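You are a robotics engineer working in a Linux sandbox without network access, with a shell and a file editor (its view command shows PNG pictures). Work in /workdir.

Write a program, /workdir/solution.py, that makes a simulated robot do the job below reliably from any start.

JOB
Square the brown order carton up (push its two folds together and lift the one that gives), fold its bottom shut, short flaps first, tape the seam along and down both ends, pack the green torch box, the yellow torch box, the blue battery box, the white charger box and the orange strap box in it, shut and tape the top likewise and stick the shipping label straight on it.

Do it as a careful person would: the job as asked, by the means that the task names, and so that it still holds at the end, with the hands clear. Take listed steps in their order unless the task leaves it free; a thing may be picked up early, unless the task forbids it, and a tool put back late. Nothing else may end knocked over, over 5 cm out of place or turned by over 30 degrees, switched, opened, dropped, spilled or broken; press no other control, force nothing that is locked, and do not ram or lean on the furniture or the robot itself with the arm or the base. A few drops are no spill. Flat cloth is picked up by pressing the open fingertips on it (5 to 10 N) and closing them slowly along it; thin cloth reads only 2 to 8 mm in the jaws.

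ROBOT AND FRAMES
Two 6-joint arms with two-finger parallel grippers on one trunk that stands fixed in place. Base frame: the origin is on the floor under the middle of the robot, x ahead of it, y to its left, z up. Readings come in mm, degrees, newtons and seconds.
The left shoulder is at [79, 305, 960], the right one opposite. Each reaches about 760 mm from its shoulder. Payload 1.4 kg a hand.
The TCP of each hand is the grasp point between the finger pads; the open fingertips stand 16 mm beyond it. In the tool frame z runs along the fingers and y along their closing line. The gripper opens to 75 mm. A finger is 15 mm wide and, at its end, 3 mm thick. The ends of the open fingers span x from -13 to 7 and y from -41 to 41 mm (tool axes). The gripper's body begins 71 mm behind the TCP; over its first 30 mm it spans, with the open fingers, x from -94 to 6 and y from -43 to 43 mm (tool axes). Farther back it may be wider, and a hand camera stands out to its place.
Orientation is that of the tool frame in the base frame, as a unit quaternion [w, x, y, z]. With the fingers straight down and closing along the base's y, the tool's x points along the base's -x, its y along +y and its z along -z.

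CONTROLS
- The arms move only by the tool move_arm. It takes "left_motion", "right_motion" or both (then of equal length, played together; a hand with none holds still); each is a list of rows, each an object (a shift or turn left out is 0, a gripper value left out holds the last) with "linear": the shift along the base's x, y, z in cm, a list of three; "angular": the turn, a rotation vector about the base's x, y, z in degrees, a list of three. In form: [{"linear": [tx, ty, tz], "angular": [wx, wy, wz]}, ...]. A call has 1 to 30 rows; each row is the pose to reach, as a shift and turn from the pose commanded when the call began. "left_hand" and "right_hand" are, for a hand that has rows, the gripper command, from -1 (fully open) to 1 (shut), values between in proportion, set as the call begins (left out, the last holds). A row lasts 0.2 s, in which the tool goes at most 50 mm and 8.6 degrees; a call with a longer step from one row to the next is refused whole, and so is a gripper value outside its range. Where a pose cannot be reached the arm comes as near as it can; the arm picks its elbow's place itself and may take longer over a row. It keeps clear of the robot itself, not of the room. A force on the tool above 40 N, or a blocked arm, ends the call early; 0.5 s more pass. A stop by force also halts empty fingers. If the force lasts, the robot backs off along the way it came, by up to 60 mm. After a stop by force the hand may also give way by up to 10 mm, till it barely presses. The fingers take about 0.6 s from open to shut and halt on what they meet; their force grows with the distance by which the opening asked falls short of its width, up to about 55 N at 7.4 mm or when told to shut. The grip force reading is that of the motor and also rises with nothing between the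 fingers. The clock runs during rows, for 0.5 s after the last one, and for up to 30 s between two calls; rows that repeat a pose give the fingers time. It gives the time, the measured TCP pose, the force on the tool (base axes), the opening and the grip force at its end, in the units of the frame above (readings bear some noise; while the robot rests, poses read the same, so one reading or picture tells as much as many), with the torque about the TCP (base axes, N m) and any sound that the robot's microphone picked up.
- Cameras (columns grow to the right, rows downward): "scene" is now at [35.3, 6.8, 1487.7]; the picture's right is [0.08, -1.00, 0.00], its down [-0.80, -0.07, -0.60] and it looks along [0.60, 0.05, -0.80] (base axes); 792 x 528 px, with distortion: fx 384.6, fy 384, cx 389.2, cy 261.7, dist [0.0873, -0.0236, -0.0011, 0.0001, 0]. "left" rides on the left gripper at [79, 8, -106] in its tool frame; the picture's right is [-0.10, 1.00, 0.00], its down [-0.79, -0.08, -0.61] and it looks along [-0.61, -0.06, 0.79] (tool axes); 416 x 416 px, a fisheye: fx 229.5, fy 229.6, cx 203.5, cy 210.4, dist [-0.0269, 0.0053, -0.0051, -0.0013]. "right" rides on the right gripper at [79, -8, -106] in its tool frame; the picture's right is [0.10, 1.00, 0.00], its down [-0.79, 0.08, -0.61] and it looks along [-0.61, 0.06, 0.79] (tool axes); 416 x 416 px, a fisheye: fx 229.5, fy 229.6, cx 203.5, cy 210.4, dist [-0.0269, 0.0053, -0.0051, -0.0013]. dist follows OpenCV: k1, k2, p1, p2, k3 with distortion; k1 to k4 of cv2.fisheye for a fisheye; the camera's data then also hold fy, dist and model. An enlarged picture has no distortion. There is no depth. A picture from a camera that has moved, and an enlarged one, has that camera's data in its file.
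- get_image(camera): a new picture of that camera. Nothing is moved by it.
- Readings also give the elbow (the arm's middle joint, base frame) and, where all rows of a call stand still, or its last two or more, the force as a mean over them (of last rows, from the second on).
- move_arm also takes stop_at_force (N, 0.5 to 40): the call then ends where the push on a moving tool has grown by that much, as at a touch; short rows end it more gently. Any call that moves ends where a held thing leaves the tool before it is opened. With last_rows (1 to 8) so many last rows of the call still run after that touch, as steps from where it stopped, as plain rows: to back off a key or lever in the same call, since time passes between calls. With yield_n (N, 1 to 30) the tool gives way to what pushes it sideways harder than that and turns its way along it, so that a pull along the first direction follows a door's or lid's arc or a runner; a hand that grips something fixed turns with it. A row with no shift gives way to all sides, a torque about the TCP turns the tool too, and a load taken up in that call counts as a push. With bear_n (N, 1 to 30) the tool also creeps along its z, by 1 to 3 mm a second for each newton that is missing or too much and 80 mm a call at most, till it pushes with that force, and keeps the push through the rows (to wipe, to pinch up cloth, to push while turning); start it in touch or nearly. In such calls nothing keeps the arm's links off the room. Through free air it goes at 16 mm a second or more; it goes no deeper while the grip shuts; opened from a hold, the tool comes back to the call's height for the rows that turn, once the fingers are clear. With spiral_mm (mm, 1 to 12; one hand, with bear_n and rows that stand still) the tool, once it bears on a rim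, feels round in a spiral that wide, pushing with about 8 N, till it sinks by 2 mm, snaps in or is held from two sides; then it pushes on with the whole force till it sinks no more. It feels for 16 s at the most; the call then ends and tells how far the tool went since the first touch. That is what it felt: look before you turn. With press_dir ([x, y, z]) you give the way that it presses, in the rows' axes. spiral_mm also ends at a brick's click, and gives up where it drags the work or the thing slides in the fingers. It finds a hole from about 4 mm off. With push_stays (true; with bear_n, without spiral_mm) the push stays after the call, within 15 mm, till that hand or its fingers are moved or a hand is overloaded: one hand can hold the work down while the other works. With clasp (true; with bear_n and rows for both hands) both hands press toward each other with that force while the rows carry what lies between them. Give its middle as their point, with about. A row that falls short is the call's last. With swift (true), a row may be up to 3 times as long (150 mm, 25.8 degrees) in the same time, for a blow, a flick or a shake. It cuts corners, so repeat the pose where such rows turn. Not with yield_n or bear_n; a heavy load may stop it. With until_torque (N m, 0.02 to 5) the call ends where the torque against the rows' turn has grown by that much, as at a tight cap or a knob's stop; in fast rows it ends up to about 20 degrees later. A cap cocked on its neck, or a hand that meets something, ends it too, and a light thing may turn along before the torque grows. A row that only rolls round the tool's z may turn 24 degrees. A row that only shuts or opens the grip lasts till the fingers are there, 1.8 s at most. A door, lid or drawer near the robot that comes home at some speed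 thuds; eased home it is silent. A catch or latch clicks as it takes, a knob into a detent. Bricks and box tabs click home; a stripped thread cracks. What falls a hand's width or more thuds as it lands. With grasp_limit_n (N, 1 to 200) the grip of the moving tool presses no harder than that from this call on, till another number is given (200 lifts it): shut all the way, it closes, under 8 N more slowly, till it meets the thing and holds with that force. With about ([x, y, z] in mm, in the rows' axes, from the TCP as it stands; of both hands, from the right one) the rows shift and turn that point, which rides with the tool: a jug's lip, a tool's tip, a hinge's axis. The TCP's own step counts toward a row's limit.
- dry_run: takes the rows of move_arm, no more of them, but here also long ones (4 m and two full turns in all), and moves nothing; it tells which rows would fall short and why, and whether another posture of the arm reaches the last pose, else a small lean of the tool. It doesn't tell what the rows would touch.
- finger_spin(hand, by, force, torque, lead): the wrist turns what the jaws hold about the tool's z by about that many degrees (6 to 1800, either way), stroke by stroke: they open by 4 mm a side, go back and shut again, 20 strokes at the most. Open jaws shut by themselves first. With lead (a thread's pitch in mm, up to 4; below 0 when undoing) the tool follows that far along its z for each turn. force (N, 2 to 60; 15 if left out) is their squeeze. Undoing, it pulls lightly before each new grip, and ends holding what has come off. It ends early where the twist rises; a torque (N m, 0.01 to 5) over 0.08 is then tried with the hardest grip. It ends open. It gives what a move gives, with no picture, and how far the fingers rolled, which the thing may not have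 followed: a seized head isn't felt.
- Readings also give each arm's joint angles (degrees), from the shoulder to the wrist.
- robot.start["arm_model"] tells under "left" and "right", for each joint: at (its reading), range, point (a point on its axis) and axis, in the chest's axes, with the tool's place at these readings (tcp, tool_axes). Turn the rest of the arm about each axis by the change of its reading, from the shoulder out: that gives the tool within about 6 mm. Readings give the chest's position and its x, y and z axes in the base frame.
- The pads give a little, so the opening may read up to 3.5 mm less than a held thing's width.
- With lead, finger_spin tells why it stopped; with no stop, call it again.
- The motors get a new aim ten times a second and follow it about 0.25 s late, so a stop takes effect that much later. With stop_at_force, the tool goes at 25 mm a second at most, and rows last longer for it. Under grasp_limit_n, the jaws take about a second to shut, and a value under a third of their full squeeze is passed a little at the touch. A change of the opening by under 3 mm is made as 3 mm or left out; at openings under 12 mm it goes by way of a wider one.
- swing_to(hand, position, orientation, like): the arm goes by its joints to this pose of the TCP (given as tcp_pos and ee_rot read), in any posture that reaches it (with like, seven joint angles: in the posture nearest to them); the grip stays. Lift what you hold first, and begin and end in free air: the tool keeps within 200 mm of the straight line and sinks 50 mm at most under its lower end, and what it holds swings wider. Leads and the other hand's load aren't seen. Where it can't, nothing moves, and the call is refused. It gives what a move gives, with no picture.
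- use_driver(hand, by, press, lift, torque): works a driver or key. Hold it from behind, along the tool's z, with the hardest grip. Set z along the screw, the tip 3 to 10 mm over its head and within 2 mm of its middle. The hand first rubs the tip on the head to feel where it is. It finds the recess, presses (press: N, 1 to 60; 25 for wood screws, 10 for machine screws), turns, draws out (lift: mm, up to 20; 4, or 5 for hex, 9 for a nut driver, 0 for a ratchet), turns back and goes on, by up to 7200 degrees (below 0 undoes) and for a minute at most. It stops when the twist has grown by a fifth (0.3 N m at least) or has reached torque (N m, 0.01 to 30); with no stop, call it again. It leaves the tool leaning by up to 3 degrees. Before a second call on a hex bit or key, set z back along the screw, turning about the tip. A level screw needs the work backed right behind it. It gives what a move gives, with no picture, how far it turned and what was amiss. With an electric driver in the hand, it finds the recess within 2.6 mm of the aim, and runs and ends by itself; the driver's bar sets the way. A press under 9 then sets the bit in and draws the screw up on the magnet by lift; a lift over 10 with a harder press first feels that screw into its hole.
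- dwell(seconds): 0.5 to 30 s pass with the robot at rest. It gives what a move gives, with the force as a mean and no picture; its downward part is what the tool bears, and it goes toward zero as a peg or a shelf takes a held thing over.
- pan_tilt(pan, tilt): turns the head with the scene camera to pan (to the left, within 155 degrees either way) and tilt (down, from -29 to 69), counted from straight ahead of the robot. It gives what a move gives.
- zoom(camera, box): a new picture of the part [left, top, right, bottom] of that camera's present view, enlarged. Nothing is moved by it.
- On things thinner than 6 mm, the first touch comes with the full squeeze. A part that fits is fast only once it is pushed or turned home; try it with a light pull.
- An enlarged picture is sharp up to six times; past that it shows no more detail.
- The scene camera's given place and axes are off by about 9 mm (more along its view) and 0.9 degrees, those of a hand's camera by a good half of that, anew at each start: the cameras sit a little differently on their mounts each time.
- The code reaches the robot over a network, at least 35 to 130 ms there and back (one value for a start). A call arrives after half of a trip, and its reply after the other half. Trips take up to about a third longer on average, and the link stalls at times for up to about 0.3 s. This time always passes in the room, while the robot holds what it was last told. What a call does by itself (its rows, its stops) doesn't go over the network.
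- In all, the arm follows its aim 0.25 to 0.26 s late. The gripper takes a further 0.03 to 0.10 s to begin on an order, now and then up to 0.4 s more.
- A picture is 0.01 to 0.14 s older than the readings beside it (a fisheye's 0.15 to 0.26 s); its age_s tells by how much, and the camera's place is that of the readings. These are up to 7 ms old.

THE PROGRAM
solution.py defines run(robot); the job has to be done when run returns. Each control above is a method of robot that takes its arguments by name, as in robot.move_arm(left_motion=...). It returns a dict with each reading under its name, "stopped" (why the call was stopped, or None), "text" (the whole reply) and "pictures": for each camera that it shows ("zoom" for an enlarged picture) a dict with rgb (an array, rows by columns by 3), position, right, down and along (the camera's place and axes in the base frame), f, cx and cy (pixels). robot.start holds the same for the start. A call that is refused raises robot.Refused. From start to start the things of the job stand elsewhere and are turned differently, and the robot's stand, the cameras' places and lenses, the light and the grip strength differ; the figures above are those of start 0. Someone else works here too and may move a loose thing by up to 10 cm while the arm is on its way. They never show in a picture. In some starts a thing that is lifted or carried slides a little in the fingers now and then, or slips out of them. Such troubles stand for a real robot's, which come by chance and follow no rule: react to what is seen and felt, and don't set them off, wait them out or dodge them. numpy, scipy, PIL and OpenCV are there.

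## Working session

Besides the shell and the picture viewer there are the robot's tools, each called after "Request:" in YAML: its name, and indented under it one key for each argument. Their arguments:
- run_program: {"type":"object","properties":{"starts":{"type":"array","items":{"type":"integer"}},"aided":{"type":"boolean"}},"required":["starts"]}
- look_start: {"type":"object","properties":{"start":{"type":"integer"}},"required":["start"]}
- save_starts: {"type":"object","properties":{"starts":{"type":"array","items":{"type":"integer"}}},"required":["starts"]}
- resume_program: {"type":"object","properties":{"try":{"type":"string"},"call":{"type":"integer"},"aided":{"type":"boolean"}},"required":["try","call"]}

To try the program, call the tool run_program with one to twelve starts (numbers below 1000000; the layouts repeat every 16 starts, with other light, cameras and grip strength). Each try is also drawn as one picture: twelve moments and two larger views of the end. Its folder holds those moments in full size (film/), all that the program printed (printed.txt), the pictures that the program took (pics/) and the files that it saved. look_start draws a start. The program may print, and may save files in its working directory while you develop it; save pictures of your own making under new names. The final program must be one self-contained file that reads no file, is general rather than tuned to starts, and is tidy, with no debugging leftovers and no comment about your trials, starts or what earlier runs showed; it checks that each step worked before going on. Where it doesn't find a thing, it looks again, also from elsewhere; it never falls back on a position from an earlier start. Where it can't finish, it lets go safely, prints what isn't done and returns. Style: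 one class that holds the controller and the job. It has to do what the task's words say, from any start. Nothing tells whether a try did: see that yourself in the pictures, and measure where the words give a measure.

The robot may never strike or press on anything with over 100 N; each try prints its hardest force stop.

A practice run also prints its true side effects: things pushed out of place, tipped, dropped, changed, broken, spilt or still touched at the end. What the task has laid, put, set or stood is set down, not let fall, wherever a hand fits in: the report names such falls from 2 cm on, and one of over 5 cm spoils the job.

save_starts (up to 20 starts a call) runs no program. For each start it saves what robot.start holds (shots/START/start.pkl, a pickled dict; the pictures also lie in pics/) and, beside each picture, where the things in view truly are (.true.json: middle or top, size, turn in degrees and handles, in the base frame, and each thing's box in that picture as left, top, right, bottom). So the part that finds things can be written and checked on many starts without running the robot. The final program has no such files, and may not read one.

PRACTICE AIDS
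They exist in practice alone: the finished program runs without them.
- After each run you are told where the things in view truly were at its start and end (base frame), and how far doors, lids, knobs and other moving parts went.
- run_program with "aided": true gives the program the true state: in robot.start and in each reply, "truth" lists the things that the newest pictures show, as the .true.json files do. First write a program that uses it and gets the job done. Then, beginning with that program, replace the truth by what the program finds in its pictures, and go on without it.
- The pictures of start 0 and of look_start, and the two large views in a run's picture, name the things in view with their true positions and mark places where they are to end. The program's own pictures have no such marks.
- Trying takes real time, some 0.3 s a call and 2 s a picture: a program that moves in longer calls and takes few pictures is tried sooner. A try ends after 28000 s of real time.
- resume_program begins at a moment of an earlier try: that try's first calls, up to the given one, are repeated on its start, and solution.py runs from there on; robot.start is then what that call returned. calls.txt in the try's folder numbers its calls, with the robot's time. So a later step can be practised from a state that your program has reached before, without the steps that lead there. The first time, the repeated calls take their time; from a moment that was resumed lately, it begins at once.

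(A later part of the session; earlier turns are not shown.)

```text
proached as far as the arm can: row 7 (row 7: the arm would meet the other arm; short by 9.0 mm and 2.0 degrees)']
#489 ! tape_seam:1707<succeeds:2045 ['left hand out of reach, approached as far as the arm can: row 1 (row 1: the arm would meet the other arm; short by 8.0 mm and 1.0 degrees)']
#490 ! tape_seam:1707<succeeds:2045 ['left hand out of reach, approached as far as the arm can: row 1 (row 1: the arm would meet the other arm; short by 8.0 mm and 1.0 degrees)']
#491 ! tape_seam:1707<succeeds:2045 ['left hand out of reach, approached as far as the arm can: row 1 (row 1: the arm would meet the other arm; short by 8.0 mm and 1.0 degrees)']
#493 Trouble ('an arm cannot go where it should') tape_seam:1707
Trouble in trying to tape the top: an arm cannot go where it should
#495 ! back_off:838<let_go:2030 ['right hand out of reach, approached as far as the arm can: row 6 (row 6: the arm would meet the other arm; short by 13.0 mm and 0.0 degrees)']
#526 Trouble ('the tape gun is not where the hand should hold it') sight_gun:1574<_sight:2173<tape_along:1650<tape_seam:1693
Trouble in trying to tape the top: the tape gun is not where the hand should hold it
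#561 ! tape_seam:1707<succeeds:2045 ['left hand out of reach, approached as far as the arm can: row 5 (row 5: the arm would meet the other arm; short by 7.0 mm and 1.0 degrees)']
#562 ! tape_seam:1707<succeeds:2045 ['left hand out of reach, approached as far as the arm can: row 1 (row 1: the arm would meet the other arm; short by 8.0 mm and 1.0 degrees)']
#563 ! tape_seam:1707<succeeds:2045 ['left hand out of reach, approached as far as the arm can: row 1 (row 1: the arm would meet the other arm; short by 8.0 mm and 1.0 degrees)']
#564 ! tape_seam:1707<succeeds:2045 ['left hand out of reach, approached as far as the arm can: row 1 (row 1: the arm would meet the other arm; short by 8.0 mm and 1.0 degrees)']
#566 Trouble ('an arm cannot go where it should') tape_seam:1707
Trouble in trying to tape the top: an arm cannot go where it should
#568 ! back_off:838<let_go:2030 ['right hand out of reach, approached as far as the arm can: row 5 (row 5: the arm would meet the other arm; short by 6.0 mm and 0.0 degrees)']
#569 ! back_off:838<let_go:2030 ['right hand out of reach, approached as far as the arm can: row 1 (row 1: the arm would meet the other arm; short by 10.0 mm and 0.0 degrees)']
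Not done: tape the top; put the tape gun back; lay the label on the carton; rub the label down
#579 END step 14 t=1195 cpu=84

start 51: the program ran to its end; ended at 318 s after 212 calls; force stops 0; side effects: none; picture: runs/138_start51/film.png
truly, at the start (base frame, mm): green torch box middle [641.0, 411.0, 776.0], turned -104.0 degrees; brown order carton inside top [487.0, 130.0, 833.0], turned -90.0 degrees; yellow torch box middle [554.0, 433.0, 776.0], turned -104.0 degrees; blue battery box middle [489.0, 503.0, 759.0], turned -104.0 degrees; white charger box middle [464.0, 402.0, 765.0], turned -104.0 degrees; orange strap box middle [408.0, 470.0, 760.0], turned -104.0 degrees; shipping label middle [625.0, -410.0, 823.0], turned -90.0 degrees; brown order carton back bottom flap middle [436.0, -50.0, 752.0], turned to 0.0 degrees (shut 90.0, open 0.0); brown order carton right bottom flap middle [440.0, -85.0, 745.0], turned to -0.0 degrees (shut 90.0, open 0.0); brown order carton front bottom flap middle [436.0, 130.0, 742.0], turned to 0.0 degrees (shut 90.0, open 0.0); brown order carton back wall middle [530.0, -50.0, 752.0], turned to 178.0 degrees (shut 90.0, open 0.0); brown order carton left bottom flap middle [439.0, 165.0, 749.0], turned to 0.0 degrees (shut 90.0, open 0.0); brown order carton left wall middle [529.0, 165.0, 749.0], turned to 2.0 degrees (shut 90.0, open 0.0); brown order carton back top flap middle [623.0, -50.0, 752.0], turned to 0.0 degrees (shut 90.0, open 0.0); red tape gun middle [559.0, -254.0, 777.0], turned 0.0 degrees; order board middle [525.0, 440.0, 744.0], turned -104.0 degrees
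truly, at the end (base frame, mm): brown order carton middle [321.0, -3.0, 879.0], turned -85.0 degrees; green torch box middle [641.0, 411.0, 776.0], turned -104.0 degrees; brown order carton inside top [413.0, 6.0, 921.0], turned -85.0 degrees; yellow torch box middle [554.0, 433.0, 776.0], turned -104.0 degrees; blue battery box middle [489.0, 503.0, 759.0], turned -104.0 degrees; white charger box middle [464.0, 402.0, 765.0], turned -104.0 degrees; orange strap box middle [408.0, 470.0, 760.0], turned -104.0 degrees; shipping label middle [625.0, -410.0, 823.0], turned -90.0 degrees
truly, parts that move: brown order carton back bottom flap turns from 90 (shut) to 0 (open) degrees: 0 at the start, -16.3 to 0 on the way, -3.9 at the end; brown order carton right bottom flap turns from 90 (shut) to 0 (open) degrees: -0 at the start, -0 to 14 on the way, 1.4 at the end; brown order carton front bottom flap turns from 90 (shut) to 0 (open) degrees: 0 at the start, -10.6 to 1.8 on the way, -1.2 at the end; brown order carton back wall turns from 90 (shut) to 0 (open) degrees: 178 at the start, 45 to 178 on the way, 94 at the end; brown order carton left bottom flap turns from 90 (shut) to 0 (open) degrees: 0 at the start, 0 to 83.2 on the way, 46.3 at the end; brown order carton left wall turns from 90 (shut) to 0 (open) degrees: 2 at the start, 2 to 135 on the way, 86 at the end; brown order carton back top flap turns from 90 (shut) to 0 (open) degrees: 0 at the start, 0 to 0.2 on the way, 0.2 at the end; brown order carton front top flap turns from 90 (shut) to 0 (open) degrees: 0 at the start, -0.7 to 0 on the way, -0.7 at the end
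#31 see_box white [335.2 306.3 765. ] err [-128.8  -95.7    0. ] 15.2
#127 Trouble ('the short flaps do not go down') fold_short_flaps:1410<fold_from_open:1416<fold_flaps:1453
Trouble in trying to fold the bottom shut: the short flaps do not go down
#156 Trouble ('the carton is not to be seen') locate:936<see_carton:972<carry_carton:1249<slide_carton:1256<fold_flaps:1449
Trouble in trying to fold the bottom shut: the carton is not to be seen
#181 Trouble ('the carton is not to be seen') locate:936<see_carton:972<fold_flaps:1448
Trouble in trying to fold the bottom shut: the carton is not to be seen
#206 Trouble ('the carton is not to be seen') locate:936<see_carton:972<fold_flaps:1448
Trouble in trying to fold the bottom shut: the carton is not to be seen
Not done: fold the bottom shut; tape the bottom; tip it over; stand it upright; pack the green box; pack the yellow box; pack the blue box; pack the white box; pack the orange box; fold the top shut; tape the top; put the tape gun back; lay the label on the carton; rub the label down
#210 END step 4 t=315 cpu=57

start 52: the program ran to its end; ended at 1209 s after 591 calls; force stops 0; side effects: none; picture: runs/138_start52/film.png
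truly, at the start (base frame, mm): green torch box middle [758.0, 442.0, 776.0], turned -66.0 degrees; brown order carton inside top [467.0, 75.0, 833.0], turned -86.0 degrees; yellow torch box middle [676.0, 405.0, 776.0], turned -66.0 degrees; blue battery box middle [582.0, 420.0, 759.0], turned -66.0 degrees; white charger box middle [625.0, 325.0, 765.0], turned -66.0 degrees; orange strap box middle [540.0, 344.0, 760.0], turned -66.0 degrees; shipping label middle [552.0, -481.0, 823.0], turned -97.0 degrees; brown order carton front bottom flap middle [416.0, 71.0, 742.0], turned to 0.0 degrees (shut 90.0, open 0.0); brown order carton back bottom flap middle [430.0, -108.0, 752.0], turned to 0.0 degrees (shut 90.0, open 0.0); brown order carton left bottom flap middle [417.0, 107.0, 749.0], turned to 0.0 degrees (shut 90.0, open 0.0); brown order carton back wall middle [523.0, -101.0, 752.0], turned to 178.0 degrees (shut 90.0, open 0.0); brown order carton left wall middle [507.0, 114.0, 749.0], turned to 2.0 degrees (shut 90.0, open 0.0); brown order carton front top flap middle [603.0, 86.0, 742.0], turned to 0.0 degrees (shut 90.0, open 0.0); brown order carton left top flap middle [596.0, 121.0, 749.0], turned to 0.0 degrees (shut 90.0, open 0.0); brown order carton back top flap middle [617.0, -93.0, 752.0], turned to 0.0 degrees (shut 90.0, open 0.0); red tape gun middle [504.0, -319.0, 777.0], turned -7.0 degrees
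truly, at the end (base frame, mm): brown order carton middle [545.0, 7.0, 790.0], turned -89.0 degrees; green torch box middle [515.0, -5.0, 775.0], turned 91.0 degrees; brown order carton inside top [453.0, 6.0, 748.0], turned -89.0 degrees; yellow torch box middle [391.0, 9.0, 775.0], turned 91.0 degrees; blue battery box middle [451.0, -41.0, 758.0], turned 88.0 degrees; white charger box middle [456.0, 52.0, 764.0], turned -92.0 degrees; orange strap box middle [453.0, -33.0, 781.0], turned -89.0 degrees; shipping label middle [407.0, 6.0, 840.0], turned 0.0 degrees
truly, parts that move: brown order carton front bottom flap turns from 90 (shut) to 0 (open) degrees: 0 at the start, -14.3 to 90.3 on the way, 90 at the end; brown order carton back bottom flap turns from 90 (shut) to 0 (open) degrees: 0 at the start, -15.7 to 90.3 on the way, 90 at the end; brown order carton left bottom flap turns from 90 (shut) to 0 (open) degrees: 0 at the start, 0 to 107.4 on the way, 89.7 at the end; brown order carton back wall turns from 90 (shut) to 0 (open) degrees: 178 at the start, 45 to 178 on the way, 89.1 at the end; brown order carton left wall turns from 90 (shut) to 0 (open) degrees: 2 at the start, 2 to 135 on the way, 90.9 at the end; brown order carton front top flap turns from 90 (shut) to 0 (open) degrees: 0 at the start, -14.4 to 90.3 on the way, 90.3 at the end; brown order carton left top flap turns from 90 (shut) to 0 (open) degrees: 0 at the start, 0 to 102.4 on the way, 90 at the end; brown order carton back top flap turns from 90 (shut) to 0 (open) degrees: 0 at the start, -12.9 to 90.3 on the way, 90.1 at the end
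#371 see_box white [529.5 300.6 765. ] err [-6.5 -5.4  0. ] 20.8
The carton is packed, taped and labelled.
#589 END step 18 t=1205 cpu=74

start 53: the program ran to its end; ended at 714 s after 369 calls; force stops 0; side effects: none; picture: runs/138_start53/film.png
truly, at the start (base frame, mm): brown order carton middle [440.0, 131.0, 742.0], turned -71.0 degrees; green torch box middle [596.0, 436.0, 776.0], turned -94.0 degrees; brown order carton inside top [400.0, 117.0, 833.0], turned -71.0 degrees; yellow torch box middle [506.0, 443.0, 776.0], turned -94.0 degrees; blue battery box middle [430.0, 500.0, 759.0], turned -94.0 degrees; white charger box middle [423.0, 396.0, 765.0], turned -94.0 degrees; orange strap box middle [357.0, 453.0, 760.0], turned -94.0 degrees; shipping label middle [575.0, -410.0, 823.0], turned -90.0 degrees; brown order carton front bottom flap middle [351.0, 101.0, 742.0], turned to 0.0 degrees (shut 90.0, open 0.0); brown order carton back bottom flap middle [408.0, -70.0, 752.0], turned to 0.0 degrees (shut 90.0, open 0.0); brown order carton left bottom flap middle [344.0, 136.0, 749.0], turned to 0.0 degrees (shut 90.0, open 0.0); order board middle [476.0, 445.0, 744.0], turned -94.0 degrees; brown order carton back wall middle [497.0, -40.0, 752.0], turned to 178.0 degrees (shut 90.0, open 0.0); brown order carton left wall middle [429.0, 164.0, 749.0], turned to 2.0 degrees (shut 90.0, open 0.0); brown order carton front top flap middle [529.0, 161.0, 742.0], turned to 0.0 degrees (shut 90.0, open 0.0); brown order carton back top flap middle [586.0, -10.0, 752.0], turned to 0.0 degrees (shut 90.0, open 0.0)
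truly, at the end (base frame, mm): brown order carton middle [325.0, 13.0, 879.0], turned -95.0 degrees; green torch box middle [596.0, 436.0, 776.0], turned -94.0 degrees; brown order carton inside top [417.0, 5.0, 921.0], turned -95.0 degrees; yellow torch box middle [506.0, 443.0, 776.0], turned -94.0 degrees; blue battery box middle [430.0, 500.0, 759.0], turned -94.0 degrees; white charger box middle [423.0, 396.0, 765.0], turned -94.0 degrees; orange strap box middle [357.0, 453.0, 760.0], turned -94.0 degrees; shipping label middle [575.0, -410.0, 823.0], turned -90.0 degrees; red tape gun middle [426.0, -401.0, 777.0], turned -100.0 degrees
truly, parts that move: brown order carton front bottom flap turns from 90 (shut) to 0 (open) degrees: 0 at the start, -12.9 to 90.1 on the way, 62.4 at the end; brown order carton back bottom flap turns from 90 (shut) to 0 (open) degrees: 0 at the start, -15.2 to 76.7 on the way, 55.7 at the end; brown order carton left bottom flap turns from 90 (shut) to 0 (open) degrees: 0 at the start, 0 to 103.2 on the way, 88.3 at the end; brown order carton back wall turns from 90 (shut) to 0 (open) degrees: 178 at the start, 45 to 178 on the way, 90.2 at the end; brown order carton left wall turns from 90 (shut) to 0 (open) degrees: 2 at the start, 2 to 135 on the way, 89.8 at the end; brown order carton front top flap turns from 90 (shut) to 0 (open) degrees: 0 at the start, -5 to 2.8 on the way, -4.1 at the end; brown order carton back top flap turns from 90 (shut) to 0 (open) degrees: 0 at the start, -3.7 to 5.8 on the way, 0.8 at the end; brown order carton left top flap turns from 90 (shut) to 0 (open) degrees: 0 at the start, 0 to 0 on the way, 0 at the end
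#166 Trouble ('a long flap does not go down') fold_long_flap:1341<fold_flaps:1455
Trouble in trying to fold the bottom shut: a long flap does not go down
#255 Trouble ('the tape does not stick') tape_along:1654<tape_seam:1693
Trouble in trying to tape the bottom: the tape does not stick
#289 Trouble ('the tape does not stick') tape_along:1654<tape_seam:1693
Trouble in trying to tape the bottom: the tape does not stick
#323 Trouble ('the tape does not stick') tape_along:1654<tape_seam:1693
Trouble in trying to tape the bottom: the tape does not stick
#357 Trouble ('the tape does not stick') tape_along:1654<tape_seam:1693
Trouble in trying to tape the bottom: the tape does not stick
Not done: tape the bottom; tip it over; stand it upright; pack the green box; pack the yellow box; pack the blue box; pack the white box; pack the orange box; fold the top shut; tape the top; put the tape gun back; lay the label on the carton; rub the label down
#367 END step 5 t=712 cpu=52

start 55: the program ran to its end; ended at 1104 s after 541 calls; force stops 0; side effects: none; picture: runs/138_start55/film.png
truly, at the start (base frame, mm): brown order carton middle [436.0, 133.0, 742.0], turned -81.0 degrees; green torch box middle [536.0, 411.0, 776.0], turned 97.0 degrees; brown order carton inside top [394.0, 126.0, 833.0], turned -81.0 degrees; yellow torch box middle [626.0, 422.0, 776.0], turned 97.0 degrees; blue battery box middle [711.0, 380.0, 759.0], turned 97.0 degrees; white charger box middle [699.0, 483.0, 765.0], turned 97.0 degrees; orange strap box middle [775.0, 440.0, 760.0], turned 97.0 degrees; shipping label middle [559.0, -421.0, 823.0], turned -95.0 degrees; brown order carton back bottom flap middle [372.0, -60.0, 752.0], turned to 0.0 degrees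 (shut 90.0, open 0.0); brown order carton front bottom flap middle [343.0, 118.0, 742.0], turned to 0.0 degrees (shut 90.0, open 0.0); brown order carton left bottom flap middle [342.0, 153.0, 749.0], turned to 0.0 degrees (shut 90.0, open 0.0); brown order carton back wall middle [464.0, -45.0, 752.0], turned to 178.0 degrees (shut 90.0, open 0.0); brown order carton left wall middle [430.0, 167.0, 749.0], turned to 2.0 degrees (shut 90.0, open 0.0); brown order carton back top flap middle [557.0, -30.0, 752.0], turned to 0.0 degrees (shut 90.0, open 0.0); brown order carton front top flap middle [529.0, 147.0, 742.0], turned to 0.0 degrees (shut 90.0, open 0.0); brown order carton left top flap middle [519.0, 181.0, 749.0], turned to 0.0 degrees (shut 90.0, open 0.0)
truly, at the end (base frame, mm): brown order carton middle [543.0, 9.0, 790.0], turned -89.0 degrees; green torch box middle [514.0, -7.0, 775.0], turned 91.0 degrees; brown order carton inside top [452.0, 7.0, 748.0], turned -89.0 degrees; yellow torch box middle [390.0, -10.0, 775.0], turned 91.0 degrees; white charger box middle [446.0, 38.0, 767.0], turned 94.0 degrees; orange strap box middle [453.0, -47.0, 781.0], turned 93.0 degrees; shipping label middle [408.0, 5.0, 840.0], turned 1.0 degrees
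truly, parts that move: brown order carton back bottom flap turns from 90 (shut) to 0 (open) degrees: 0 at the start, -15.6 to 90.3 on the way, 90 at the end; brown order carton front bottom flap turns from 90 (shut) to 0 (open) degrees: 0 at the start, -13.7 to 90.3 on the way, 90 at the end; brown order carton left bottom flap turns from 90 (shut) to 0 (open) degrees: 0 at the start, 0 to 102.8 on the way, 89.7 at the end; brown order carton back wall turns from 90 (shut) to 0 (open) degrees: 178 at the start, 45 to 178 on the way, 90.6 at the end; brown order carton left wall turns from 90 (shut) to 0 (open) degrees: 2 at the start, 2 to 135 on the way, 89.4 at the end; brown order carton back top flap turns from 90 (shut) to 0 (open) degrees: 0 at the start, -12.7 to 90.3 on the way, 89.9 at the end; brown order carton front top flap turns from 90 (shut) to 0 (open) degrees: 0 at the start, -14.4 to 90.3 on the way, 90.2 at the end; brown order carton left top flap turns from 90 (shut) to 0 (open) degrees: 0 at the start, 0 to 100.9 on the way, 89.9 at the end
#239 moved? yellow True
The carton is packed, taped and labelled.
#539 END step 18 t=1101 cpu=69

start 56: the program ran to its end; ended at 1159 s after 557 calls; force stops 0; side effects: none; picture: runs/138_start56/film.png
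truly, at the start (base frame, mm): green torch box middle [645.0, 503.0, 776.0], turned -95.0 degrees; brown order carton inside top [377.0, 236.0, 833.0], turned -95.0 degrees; yellow torch box middle [555.0, 511.0, 776.0], turned -95.0 degrees; blue battery box middle [480.0, 570.0, 759.0], turned -95.0 degrees; white charger box middle [471.0, 467.0, 765.0], turned -95.0 degrees; orange strap box middle [405.0, 525.0, 760.0], turned -95.0 degrees; shipping label middle [470.0, -363.0, 823.0], turned -90.0 degrees; brown order carton back bottom flap middle [310.0, 61.0, 752.0], turned to 0.0 degrees (shut 90.0, open 0.0); brown order carton back wall middle [404.0, 53.0, 752.0], turned to 178.0 degrees (shut 90.0, open 0.0); brown order carton back top flap middle [497.0, 45.0, 752.0], turned to 0.0 degrees (shut 90.0, open 0.0); brown order carton front bottom flap middle [326.0, 240.0, 742.0], turned to 0.0 degrees (shut 90.0, open 0.0); red tape gun middle [403.0, -208.0, 777.0], turned 0.0 degrees; brown order carton left bottom flap middle [333.0, 275.0, 749.0], turned to 0.0 degrees (shut 90.0, open 0.0); brown order carton left wall middle [422.0, 267.0, 749.0], turned to 2.0 degrees (shut 90.0, open 0.0); brown order carton front top flap middle [513.0, 224.0, 742.0], turned to 0.0 degrees (shut 90.0, open 0.0); packing tools board middle [405.0, -293.0, 744.0], turned -90.0 degrees
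truly, at the end (base frame, mm): brown order carton middle [538.0, 10.0, 790.0], turned -87.0 degrees; green torch box middle [508.0, 8.0, 775.0], turned -87.0 degrees; brown order carton inside top [446.0, 5.0, 748.0], turned -87.0 degrees; yellow torch box middle [384.0, 16.0, 775.0], turned -87.0 degrees; blue battery box middle [448.0, -47.0, 758.0], turned 92.0 degrees; white charger box middle [446.0, 43.0, 764.0], turned 92.0 degrees; orange strap box middle [448.0, -49.0, 781.0], turned 93.0 degrees; shipping label middle [400.0, 2.0, 840.0], turned 3.0 degrees
truly, parts that move: brown order carton back bottom flap turns from 90 (shut) to 0 (open) degrees: 0 at the start, -17.8 to 90.3 on the way, 90 at the end; brown order carton back wall turns from 90 (shut) to 0 (open) degrees: 178 at the start, 45 to 178 on the way, 90.1 at the end; brown order carton back top flap turns from 90 (shut) to 0 (open) degrees: 0 at the start, -13.3 to 90.3 on the way, 90.3 at the end; brown order carton front bottom flap turns from 90 (shut) to 0 (open) degrees: 0 at the start, -13.3 to 90.3 on the way, 90 at the end; brown order carton left bottom flap turns from 90 (shut) to 0 (open) degrees: 0 at the start, 0 to 102.1 on the way, 89.7 at the end; brown order carton left wall turns from 90 (shut) to 0 (open) degrees: 2 at the start, 2 to 135 on the way, 89.9 at the end; brown order carton front top flap turns from 90 (shut) to 0 (open) degrees: 0 at the start, -14.9 to 90.3 on the way, 89.9 at the end; brown order carton left top flap turns from 90 (shut) to 0 (open) degrees: 0 at the start, 0 to 99.3 on the way, 90 at the end
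The carton is packed, taped and labelled.
#555 END step 18 t=1155 cpu=74

start 58: the program ran to its end; ended at 1120 s after 542 calls; force stops 0; side effects: none; picture: runs/138_start58/film.png
truly, at the start (base frame, mm): green torch box middle [430.0, 571.0, 776.0], turned 71.0 degrees; brown order carton inside top [461.0, 220.0, 833.0], turned -78.0 degrees; yellow torch box middle [515.0, 542.0, 776.0], turned 71.0 degrees; blue battery box middle [574.0, 467.0, 759.0], turned 71.0 degrees; white charger box middle [608.0, 565.0, 765.0], turned 71.0 degrees; orange strap box middle [657.0, 493.0, 760.0], turned 71.0 degrees; shipping label middle [631.0, -324.0, 823.0], turned -91.0 degrees; brown order carton back bottom flap middle [448.0, 33.0, 752.0], turned to 0.0 degrees (shut 90.0, open 0.0); brown order carton right bottom flap middle [459.0, 0.0, 745.0], turned to -0.0 degrees (shut 90.0, open 0.0); brown order carton front bottom flap middle [411.0, 209.0, 742.0], turned to 0.0 degrees (shut 90.0, open 0.0); brown order carton left bottom flap middle [407.0, 244.0, 749.0], turned to 0.0 degrees (shut 90.0, open 0.0); brown order carton back wall middle [540.0, 53.0, 752.0], turned to 178.0 degrees (shut 90.0, open 0.0); brown order carton left wall middle [495.0, 263.0, 749.0], turned to 2.0 degrees (shut 90.0, open 0.0); red tape gun middle [568.0, -167.0, 777.0], turned -1.0 degrees; brown order carton back top flap middle [632.0, 73.0, 752.0], turned to 0.0 degrees (shut 90.0, open 0.0); order board middle [544.0, 532.0, 744.0], turned 71.0 degrees
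truly, at the end (base frame, mm): brown order carton middle [542.0, 49.0, 790.0], turned -86.0 degrees; green torch box middle [513.0, 35.0, 775.0], turned -86.0 degrees; brown order carton inside top [450.0, 43.0, 748.0], turned -86.0 degrees; yellow torch box middle [391.0, 13.0, 775.0], turned -86.0 degrees; blue battery box middle [455.0, -11.0, 758.0], turned -83.0 degrees; orange strap box middle [452.0, -1.0, 781.0], turned 96.0 degrees; shipping label middle [406.0, 36.0, 840.0], turned 1.0 degrees
truly, parts that move: brown order carton back bottom flap turns from 90 (shut) to 0 (open) degrees: 0 at the start, -14.7 to 90.3 on the way, 90 at the end; brown order carton right bottom flap turns from 90 (shut) to 0 (open) degrees: -0 at the start, -0 to 106.1 on the way, 89.7 at the end; brown order carton front bottom flap turns from 90 (shut) to 0 (open) degrees: 0 at the start, -13.9 to 90.3 on the way, 90 at the end; brown order carton left bottom flap turns from 90 (shut) to 0 (open) degrees: 0 at the start, 0 to 105.6 on the way, 89.7 at the end; brown order carton back wall turns from 90 (shut) to 0 (open) degrees: 178 at the start, 45 to 178 on the way, 92.1 at the end; brown order carton left wall turns from 90 (shut) to 0 (open) degrees: 2 at the start, 2 to 135 on the way, 87.9 at the end; brown order carton back top flap turns from 90 (shut) to 0 (open) degrees: 0 at the start, -12.8 to 90.3 on the way, 89.9 at the end; brown order carton front top flap turns from 90 (shut) to 0 (open) degrees: 0 at the start, -14.5 to 90.3 on the way, 90.3 at the end
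The carton is packed, taped and labelled.
#540 END step 18 t=1116 cpu=72

start 59: the program ran to its end; ended at 1196 s after 580 calls; force stops 0; side effects: none; picture: runs/138_start59/film.png
truly, at the start (base frame, mm): green torch box middle [569.0, 613.0, 776.0], turned 5.0 degrees; brown order carton inside top [474.0, 174.0, 833.0], turned -91.0 degrees; yellow torch box middle [576.0, 523.0, 776.0], turned 5.0 degrees; blue battery box middle [531.0, 439.0, 759.0], turned 5.0 degrees; white charger box middle [635.0, 448.0, 765.0], turned 5.0 degrees; orange strap box middle [589.0, 373.0, 760.0], turned 5.0 degrees; shipping label middle [563.0, -381.0, 823.0], turned -96.0 degrees; brown order carton back bottom flap middle [419.0, -5.0, 752.0], turned to 0.0 degrees (shut 90.0, open 0.0); brown order carton left bottom flap middle [427.0, 210.0, 749.0], turned to 0.0 degrees (shut 90.0, open 0.0); brown order carton front bottom flap middle [423.0, 175.0, 742.0], turned to 0.0 degrees (shut 90.0, open 0.0); brown order carton left wall middle [517.0, 209.0, 749.0], turned to 2.0 degrees (shut 90.0, open 0.0); brown order carton back wall middle [513.0, -6.0, 752.0], turned to 178.0 degrees (shut 90.0, open 0.0); brown order carton left top flap middle [607.0, 207.0, 749.0], turned to 0.0 degrees (shut 90.0, open 0.0); order board middle [579.0, 493.0, 744.0], turned 5.0 degrees; brown order carton front top flap middle [610.0, 172.0, 742.0], turned to 0.0 degrees (shut 90.0, open 0.0); red tape gun middle [512.0, -220.0, 777.0], turned -6.0 degrees
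truly, at the end (base frame, mm): brown order carton middle [542.0, 12.0, 790.0], turned -91.0 degrees; green torch box middle [512.0, -9.0, 775.0], turned -91.0 degrees; brown order carton inside top [451.0, 14.0, 748.0], turned -91.0 degrees; yellow torch box middle [388.0, -13.0, 775.0], turned -91.0 degrees; orange strap box middle [450.0, -34.0, 781.0], turned -91.0 degrees; shipping label middle [405.0, 13.0, 840.0], turned -2.0 degrees
truly, parts that move: brown order carton back bottom flap turns from 90 (shut) to 0 (open) degrees: 0 at the start, -16.1 to 90.3 on the way, 90 at the end; brown order carton left bottom flap turns from 90 (shut) to 0 (open) degrees: 0 at the start, 0 to 104.9 on the way, 89.7 at the end; brown order carton front bottom flap turns from 90 (shut) to 0 (open) degrees: 0 at the start, -14.5 to 90.3 on the way, 90 at the end; brown order carton left wall turns from 90 (shut) to 0 (open) degrees: 2 at the start, 2 to 135 on the way, 89.3 at the end; brown order carton back wall turns from 90 (shut) to 0 (open) degrees: 178 at the start, 45 to 178 on the way, 90.7 at the end; brown order carton left top flap turns from 90 (shut) to 0 (open) degrees: 0 at the start, 0 to 97.7 on the way, 90 at the end; brown order carton front top flap turns from 90 (shut) to 0 (open) degrees: 0 at the start, -15 to 90.3 on the way, 90.3 at the end; brown order carton back top flap turns from 90 (shut) to 0 (open) degrees: 0 at the start, -13.7 to 90.3 on the way, 89.9 at the end
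#331 ! take_box:1811<pack_box:1887 ['stopped in row 6 (left hand): the held thing left the tool; the commanded pose is now the measured one']
#333 Trouble ('stopped in row 6 (left hand): the held thing left the tool; the commanded pose is now the measured one') take_box:1811<pack_box:1887
Trouble in trying to pack the white box: stopped in row 6 (left hand): the held thing left the tool; the commanded pose is now the measured one
The carton is packed, taped and labelled.
#578 END step 18 t=1192 cpu=77

start 62: the program ran to its end; ended at 1174 s after 584 calls; force stops 0; side effects: none; picture: runs/138_start62/film.png
truly, at the start (base frame, mm): brown order carton middle [380.0, 104.0, 742.0], turned -89.0 degrees; green torch box middle [580.0, 355.0, 776.0], turned -90.0 degrees; brown order carton inside top [337.0, 103.0, 834.0], turned -89.0 degrees; yellow torch box middle [490.0, 355.0, 776.0], turned -90.0 degrees; blue battery box middle [410.0, 408.0, 759.0], turned -90.0 degrees; white charger box middle [409.0, 304.0, 765.0], turned -90.0 degrees; orange strap box middle [340.0, 357.0, 760.0], turned -90.0 degrees; shipping label middle [549.0, -468.0, 823.0], turned -81.0 degrees; brown order carton back bottom flap middle [287.0, -77.0, 752.0], turned to 0.1 degrees (shut 90.0, open 0.0); brown order carton front bottom flap middle [286.0, 103.0, 742.0], turned to -0.0 degrees (shut 90.0, open 0.0); brown order carton back wall middle [381.0, -76.0, 752.0], turned to 178.0 degrees (shut 90.0, open 0.0); brown order carton left bottom flap middle [289.0, 138.0, 749.0], turned to 0.1 degrees (shut 90.0, open 0.0); brown order carton left wall middle [379.0, 139.0, 749.0], turned to 2.0 degrees (shut 90.0, open 0.0); brown order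 carton back top flap middle [475.0, -75.0, 752.0], turned to 0.1 degrees (shut 90.0, open 0.0); brown order carton front top flap middle [473.0, 104.0, 742.0], turned to -0.0 degrees (shut 90.0, open 0.0); brown order carton left top flap middle [469.0, 139.0, 749.0], turned to 0.1 degrees (shut 90.0, open 0.0)
truly, at the end (base frame, mm): brown order carton middle [544.0, 9.0, 790.0], turned -86.0 degrees; green torch box middle [514.0, 2.0, 775.0], turned 94.0 degrees; brown order carton inside top [452.0, 2.0, 748.0], turned -86.0 degrees; yellow torch box middle [390.0, -4.0, 775.0], turned 94.0 degrees; blue battery box middle [456.0, -50.0, 758.0], turned 94.0 degrees; white charger box middle [450.0, 39.0, 764.0], turned 94.0 degrees; orange strap box middle [455.0, -52.0, 781.0], turned 95.0 degrees; shipping label middle [405.0, -3.0, 840.0], turned 4.0 degrees
truly, parts that move: brown order carton back bottom flap turns from 90 (shut) to 0 (open) degrees: 0.1 at the start, -14.8 to 90.3 on the way, 90 at the end; brown order carton front bottom flap turns from 90 (shut) to 0 (open) degrees: -0 at the start, -13.4 to 90.3 on the way, 90 at the end; brown order carton back wall turns from 90 (shut) to 0 (open) degrees: 178 at the start, 45 to 178 on the way, 90.5 at the end; brown order carton left bottom flap turns from 90 (shut) to 0 (open) degrees: 0.1 at the start, 0.1 to 103.5 on the way, 89.7 at the end; brown order carton left wall turns from 90 (shut) to 0 (open) degrees: 2 at the start, 2 to 135 on the way, 89.5 at the end; brown order carton back top flap turns from 90 (shut) to 0 (open) degrees: 0.1 at the start, -13.8 to 90.3 on the way, 90.3 at the end; brown order carton front top flap turns from 90 (shut) to 0 (open) degrees: -0 at the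 start, -14.3 to 90.3 on the way, 89.9 at the end; brown order carton left top flap turns from 90 (shut) to 0 (open) degrees: 0.1 at the start, 0.1 to 100.1 on the way, 90 at the end
#411 Trouble ('a long flap does not go down') fold_long_flap:1341<fold_far_flap:1355<fold_from_open:1425<fold_flaps:1453
Trouble in trying to fold the top shut: a long flap does not go down
The carton is packed, taped and labelled.
#582 END step 18 t=1171 cpu=78

start 63: the program ran to its end; ended at 129 s after 164 calls; force stops 0; side effects: none; picture: runs/138_start63/film.png
truly, at the start (base frame, mm): brown order carton middle [336.0, 176.0, 742.0], turned -98.0 degrees; green torch box middle [603.0, 442.0, 776.0], turned -92.0 degrees; brown order carton inside top [295.0, 182.0, 833.0], turned -98.0 degrees; yellow torch box middle [513.0, 445.0, 776.0], turned -92.0 degrees; blue battery box middle [435.0, 500.0, 759.0], turned -92.0 degrees; white charger box middle [431.0, 396.0, 765.0], turned -92.0 degrees; orange strap box middle [363.0, 450.0, 760.0], turned -92.0 degrees; shipping label middle [493.0, -369.0, 823.0], turned -87.0 degrees; brown order carton back wall middle [312.0, -2.0, 752.0], turned to 178.0 degrees (shut 90.0, open 0.0); brown order carton back bottom flap middle [219.0, 11.0, 752.0], turned to 0.0 degrees (shut 90.0, open 0.0); brown order carton back top flap middle [405.0, -15.0, 752.0], turned to 0.0 degrees (shut 90.0, open 0.0); order board middle [483.0, 446.0, 744.0], turned -92.0 degrees; brown order carton front bottom flap middle [243.0, 189.0, 742.0], turned to 0.0 degrees (shut 90.0, open 0.0); brown order carton left bottom flap middle [252.0, 224.0, 749.0], turned to 0.0 degrees (shut 90.0, open 0.0); brown order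 carton left wall middle [341.0, 211.0, 749.0], turned to 2.0 degrees (shut 90.0, open 0.0); brown order carton front top flap middle [429.0, 164.0, 742.0], turned to 0.0 degrees (shut 90.0, open 0.0)
truly, at the end (base frame, mm): brown order carton middle [336.0, 176.0, 742.0], turned -98.0 degrees; green torch box middle [603.0, 442.0, 776.0], turned -92.0 degrees; brown order carton inside top [295.0, 182.0, 833.0], turned -98.0 degrees; yellow torch box middle [513.0, 445.0, 776.0], turned -92.0 degrees; blue battery box middle [435.0, 500.0, 759.0], turned -92.0 degrees; white charger box middle [431.0, 396.0, 765.0], turned -92.0 degrees; orange strap box middle [363.0, 450.0, 760.0], turned -92.0 degrees; shipping label middle [493.0, -369.0, 823.0], turned -87.0 degrees
truly, parts that move: brown order carton back wall turns from 90 (shut) to 0 (open) degrees: 178 at the start, 178 to 178 on the way, 178 at the end; brown order carton back bottom flap turns from 90 (shut) to 0 (open) degrees: 0 at the start, 0 to 0 on the way, 0 at the end; brown order carton back top flap turns from 90 (shut) to 0 (open) degrees: 0 at the start, 0 to 0 on the way, 0 at the end; brown order carton front bottom flap turns from 90 (shut) to 0 (open) degrees: 0 at the start, 0 to 0 on the way, 0 at the end; brown order carton left bottom flap turns from 90 (shut) to 0 (open) degrees: 0 at the start, 0 to 0 on the way, 0 at the end; brown order carton left wall turns from 90 (shut) to 0 (open) degrees: 2 at the start, 2 to 2 on the way, 2 at the end; brown order carton front top flap turns from 90 (shut) to 0 (open) degrees: 0 at the start, 0 to 0 on the way, 0 at the end; brown order carton left top flap turns from 90 (shut) to 0 (open) degrees: 0 at the start, 0 to 0 on the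 way, 0 at the end
#41 Trouble ('the blue box is not to be seen') locate:936<see_box:1030<survey:1087
Trouble in trying to find the things: the blue box is not to be seen
#80 Trouble ('the blue box is not to be seen') locate:936<see_box:1030<survey:1087
Trouble in trying to find the things: the blue box is not to be seen
#119 Trouble ('the blue box is not to be seen') locate:936<see_box:1030<survey:1087
Trouble in trying to find the things: the blue box is not to be seen
#158 Trouble ('the blue box is not to be seen') locate:936<see_box:1030<survey:1087
Trouble in trying to find the things: the blue box is not to be seen
Not done: find the things; lay the tape gun ready; square the carton up; stand it bottom up; fold the bottom shut; tape the bottom; tip it over; stand it upright; pack the green box; pack the yellow box; pack the blue box; pack the white box; pack the orange box; fold the top shut; tape the top; put the tape gun back; lay the label on the carton; rub the label down
#162 END step 0 t=126 cpu=39
```

```bash
cd /workdir; grep -E "see_box|moved\?" runs/138_start63/log.txt runs/138_start51/log.txt | cut -c1-120 | head -14; grep -E "^#(2[5-9]|3[0-9]|4[01]) " runs/138_start63/log.txt | cut -c1-60; python3 dev/picn.py 3 600 138_start63:27,28,29 138_start51:29,30,31 && echo ok
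```

```text
runs/138_start63/log.txt:#25 see_box green [603.4 443.1 776. ] err [0.4 1.1 0. ] -0.0
runs/138_start63/log.txt:#27 see_box yellow [512.9 445.8 776. ] err [-0.1  0.8  0. ] -0.1
runs/138_start63/log.txt:#41 Trouble ('the blue box is not to be seen') locate:936<see_box:1030<survey:1087
runs/138_start63/log.txt:#65 see_box green [603.2 442.9 776. ] err [0.2 0.9 0. ] -0.3
runs/138_start63/log.txt:#66 see_box yellow [513.  445.7 776. ] err [-0.   0.7  0. ] 0.1
runs/138_start63/log.txt:#80 Trouble ('the blue box is not to be seen') locate:936<see_box:1030<survey:1087
runs/138_start63/log.txt:#104 see_box green [603.4 443.3 776. ] err [0.4 1.3 0. ] -0.4
runs/138_start63/log.txt:#105 see_box yellow [513.1 446.  776. ] err [0.1 1.  0. ] 0.1
runs/138_start63/log.txt:#119 Trouble ('the blue box is not to be seen') locate:936<see_box:1030<survey:1087
runs/138_start63/log.txt:#143 see_box green [603.1 443.1 776. ] err [0.1 1.1 0. ] 0.1
runs/138_start63/log.txt:#144 see_box yellow [513.  446.1 776. ] err [0.  1.1 0. ] 0.0
runs/138_start63/log.txt:#158 Trouble ('the blue box is not to be seen') locate:936<see_box:1030<survey:1087
runs/138_start51/log.txt:#25 see_box green [640.9 409.  776. ] err [-0.1 -2.   0. ] -0.3
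runs/138_start51/log.txt:#27 see_box yellow [553.8 431.3 776. ] err [-0.2 -1.7  0. ] -0.3
#25 zoom close_up:874<locate:927 (([336.0, 176.0, 742.0], -9
#25 see_box green [603.4 443.1 776. ] err [0.4 1.1 0. ] -0.0
#26 zoom close_up:874<guesses:915 (([336.0, 176.0, 742.0], -
#27 zoom close_up:874<locate:927 (([336.0, 176.0, 742.0], -9
#27 see_box yellow [512.9 445.8 776. ] err [-0.1  0.8  0. ] 
#28 zoom close_up:874<guesses:915 (([336.0, 176.0, 742.0], -
#29 get_image overview:858<guesses:920 (([336.0, 176.0, 742.
#30 zoom close_up:874<locate:927 (([336.0, 176.0, 742.0], -9
#32 get_image overview:858<guesses:920 (([336.0, 176.0, 742.
#34 get_image overview:858<guesses:923 (([336.0, 176.0, 742.
#35 zoom close_up:874<locate:927 (([336.0, 176.0, 742.0], -9
#37 get_image overview:858<guesses:920 (([336.0, 176.0, 742.
#39 get_image overview:858<guesses:923 (([336.0, 176.0, 742.
#40 zoom close_up:874<locate:927 (([336.0, 176.0, 742.0], -9
#41 zoom close_up:874<locate:927 (([336.0, 176.0, 742.0], -9
#41 Trouble ('the blue box is not to be seen') locate:936<se
ok
```

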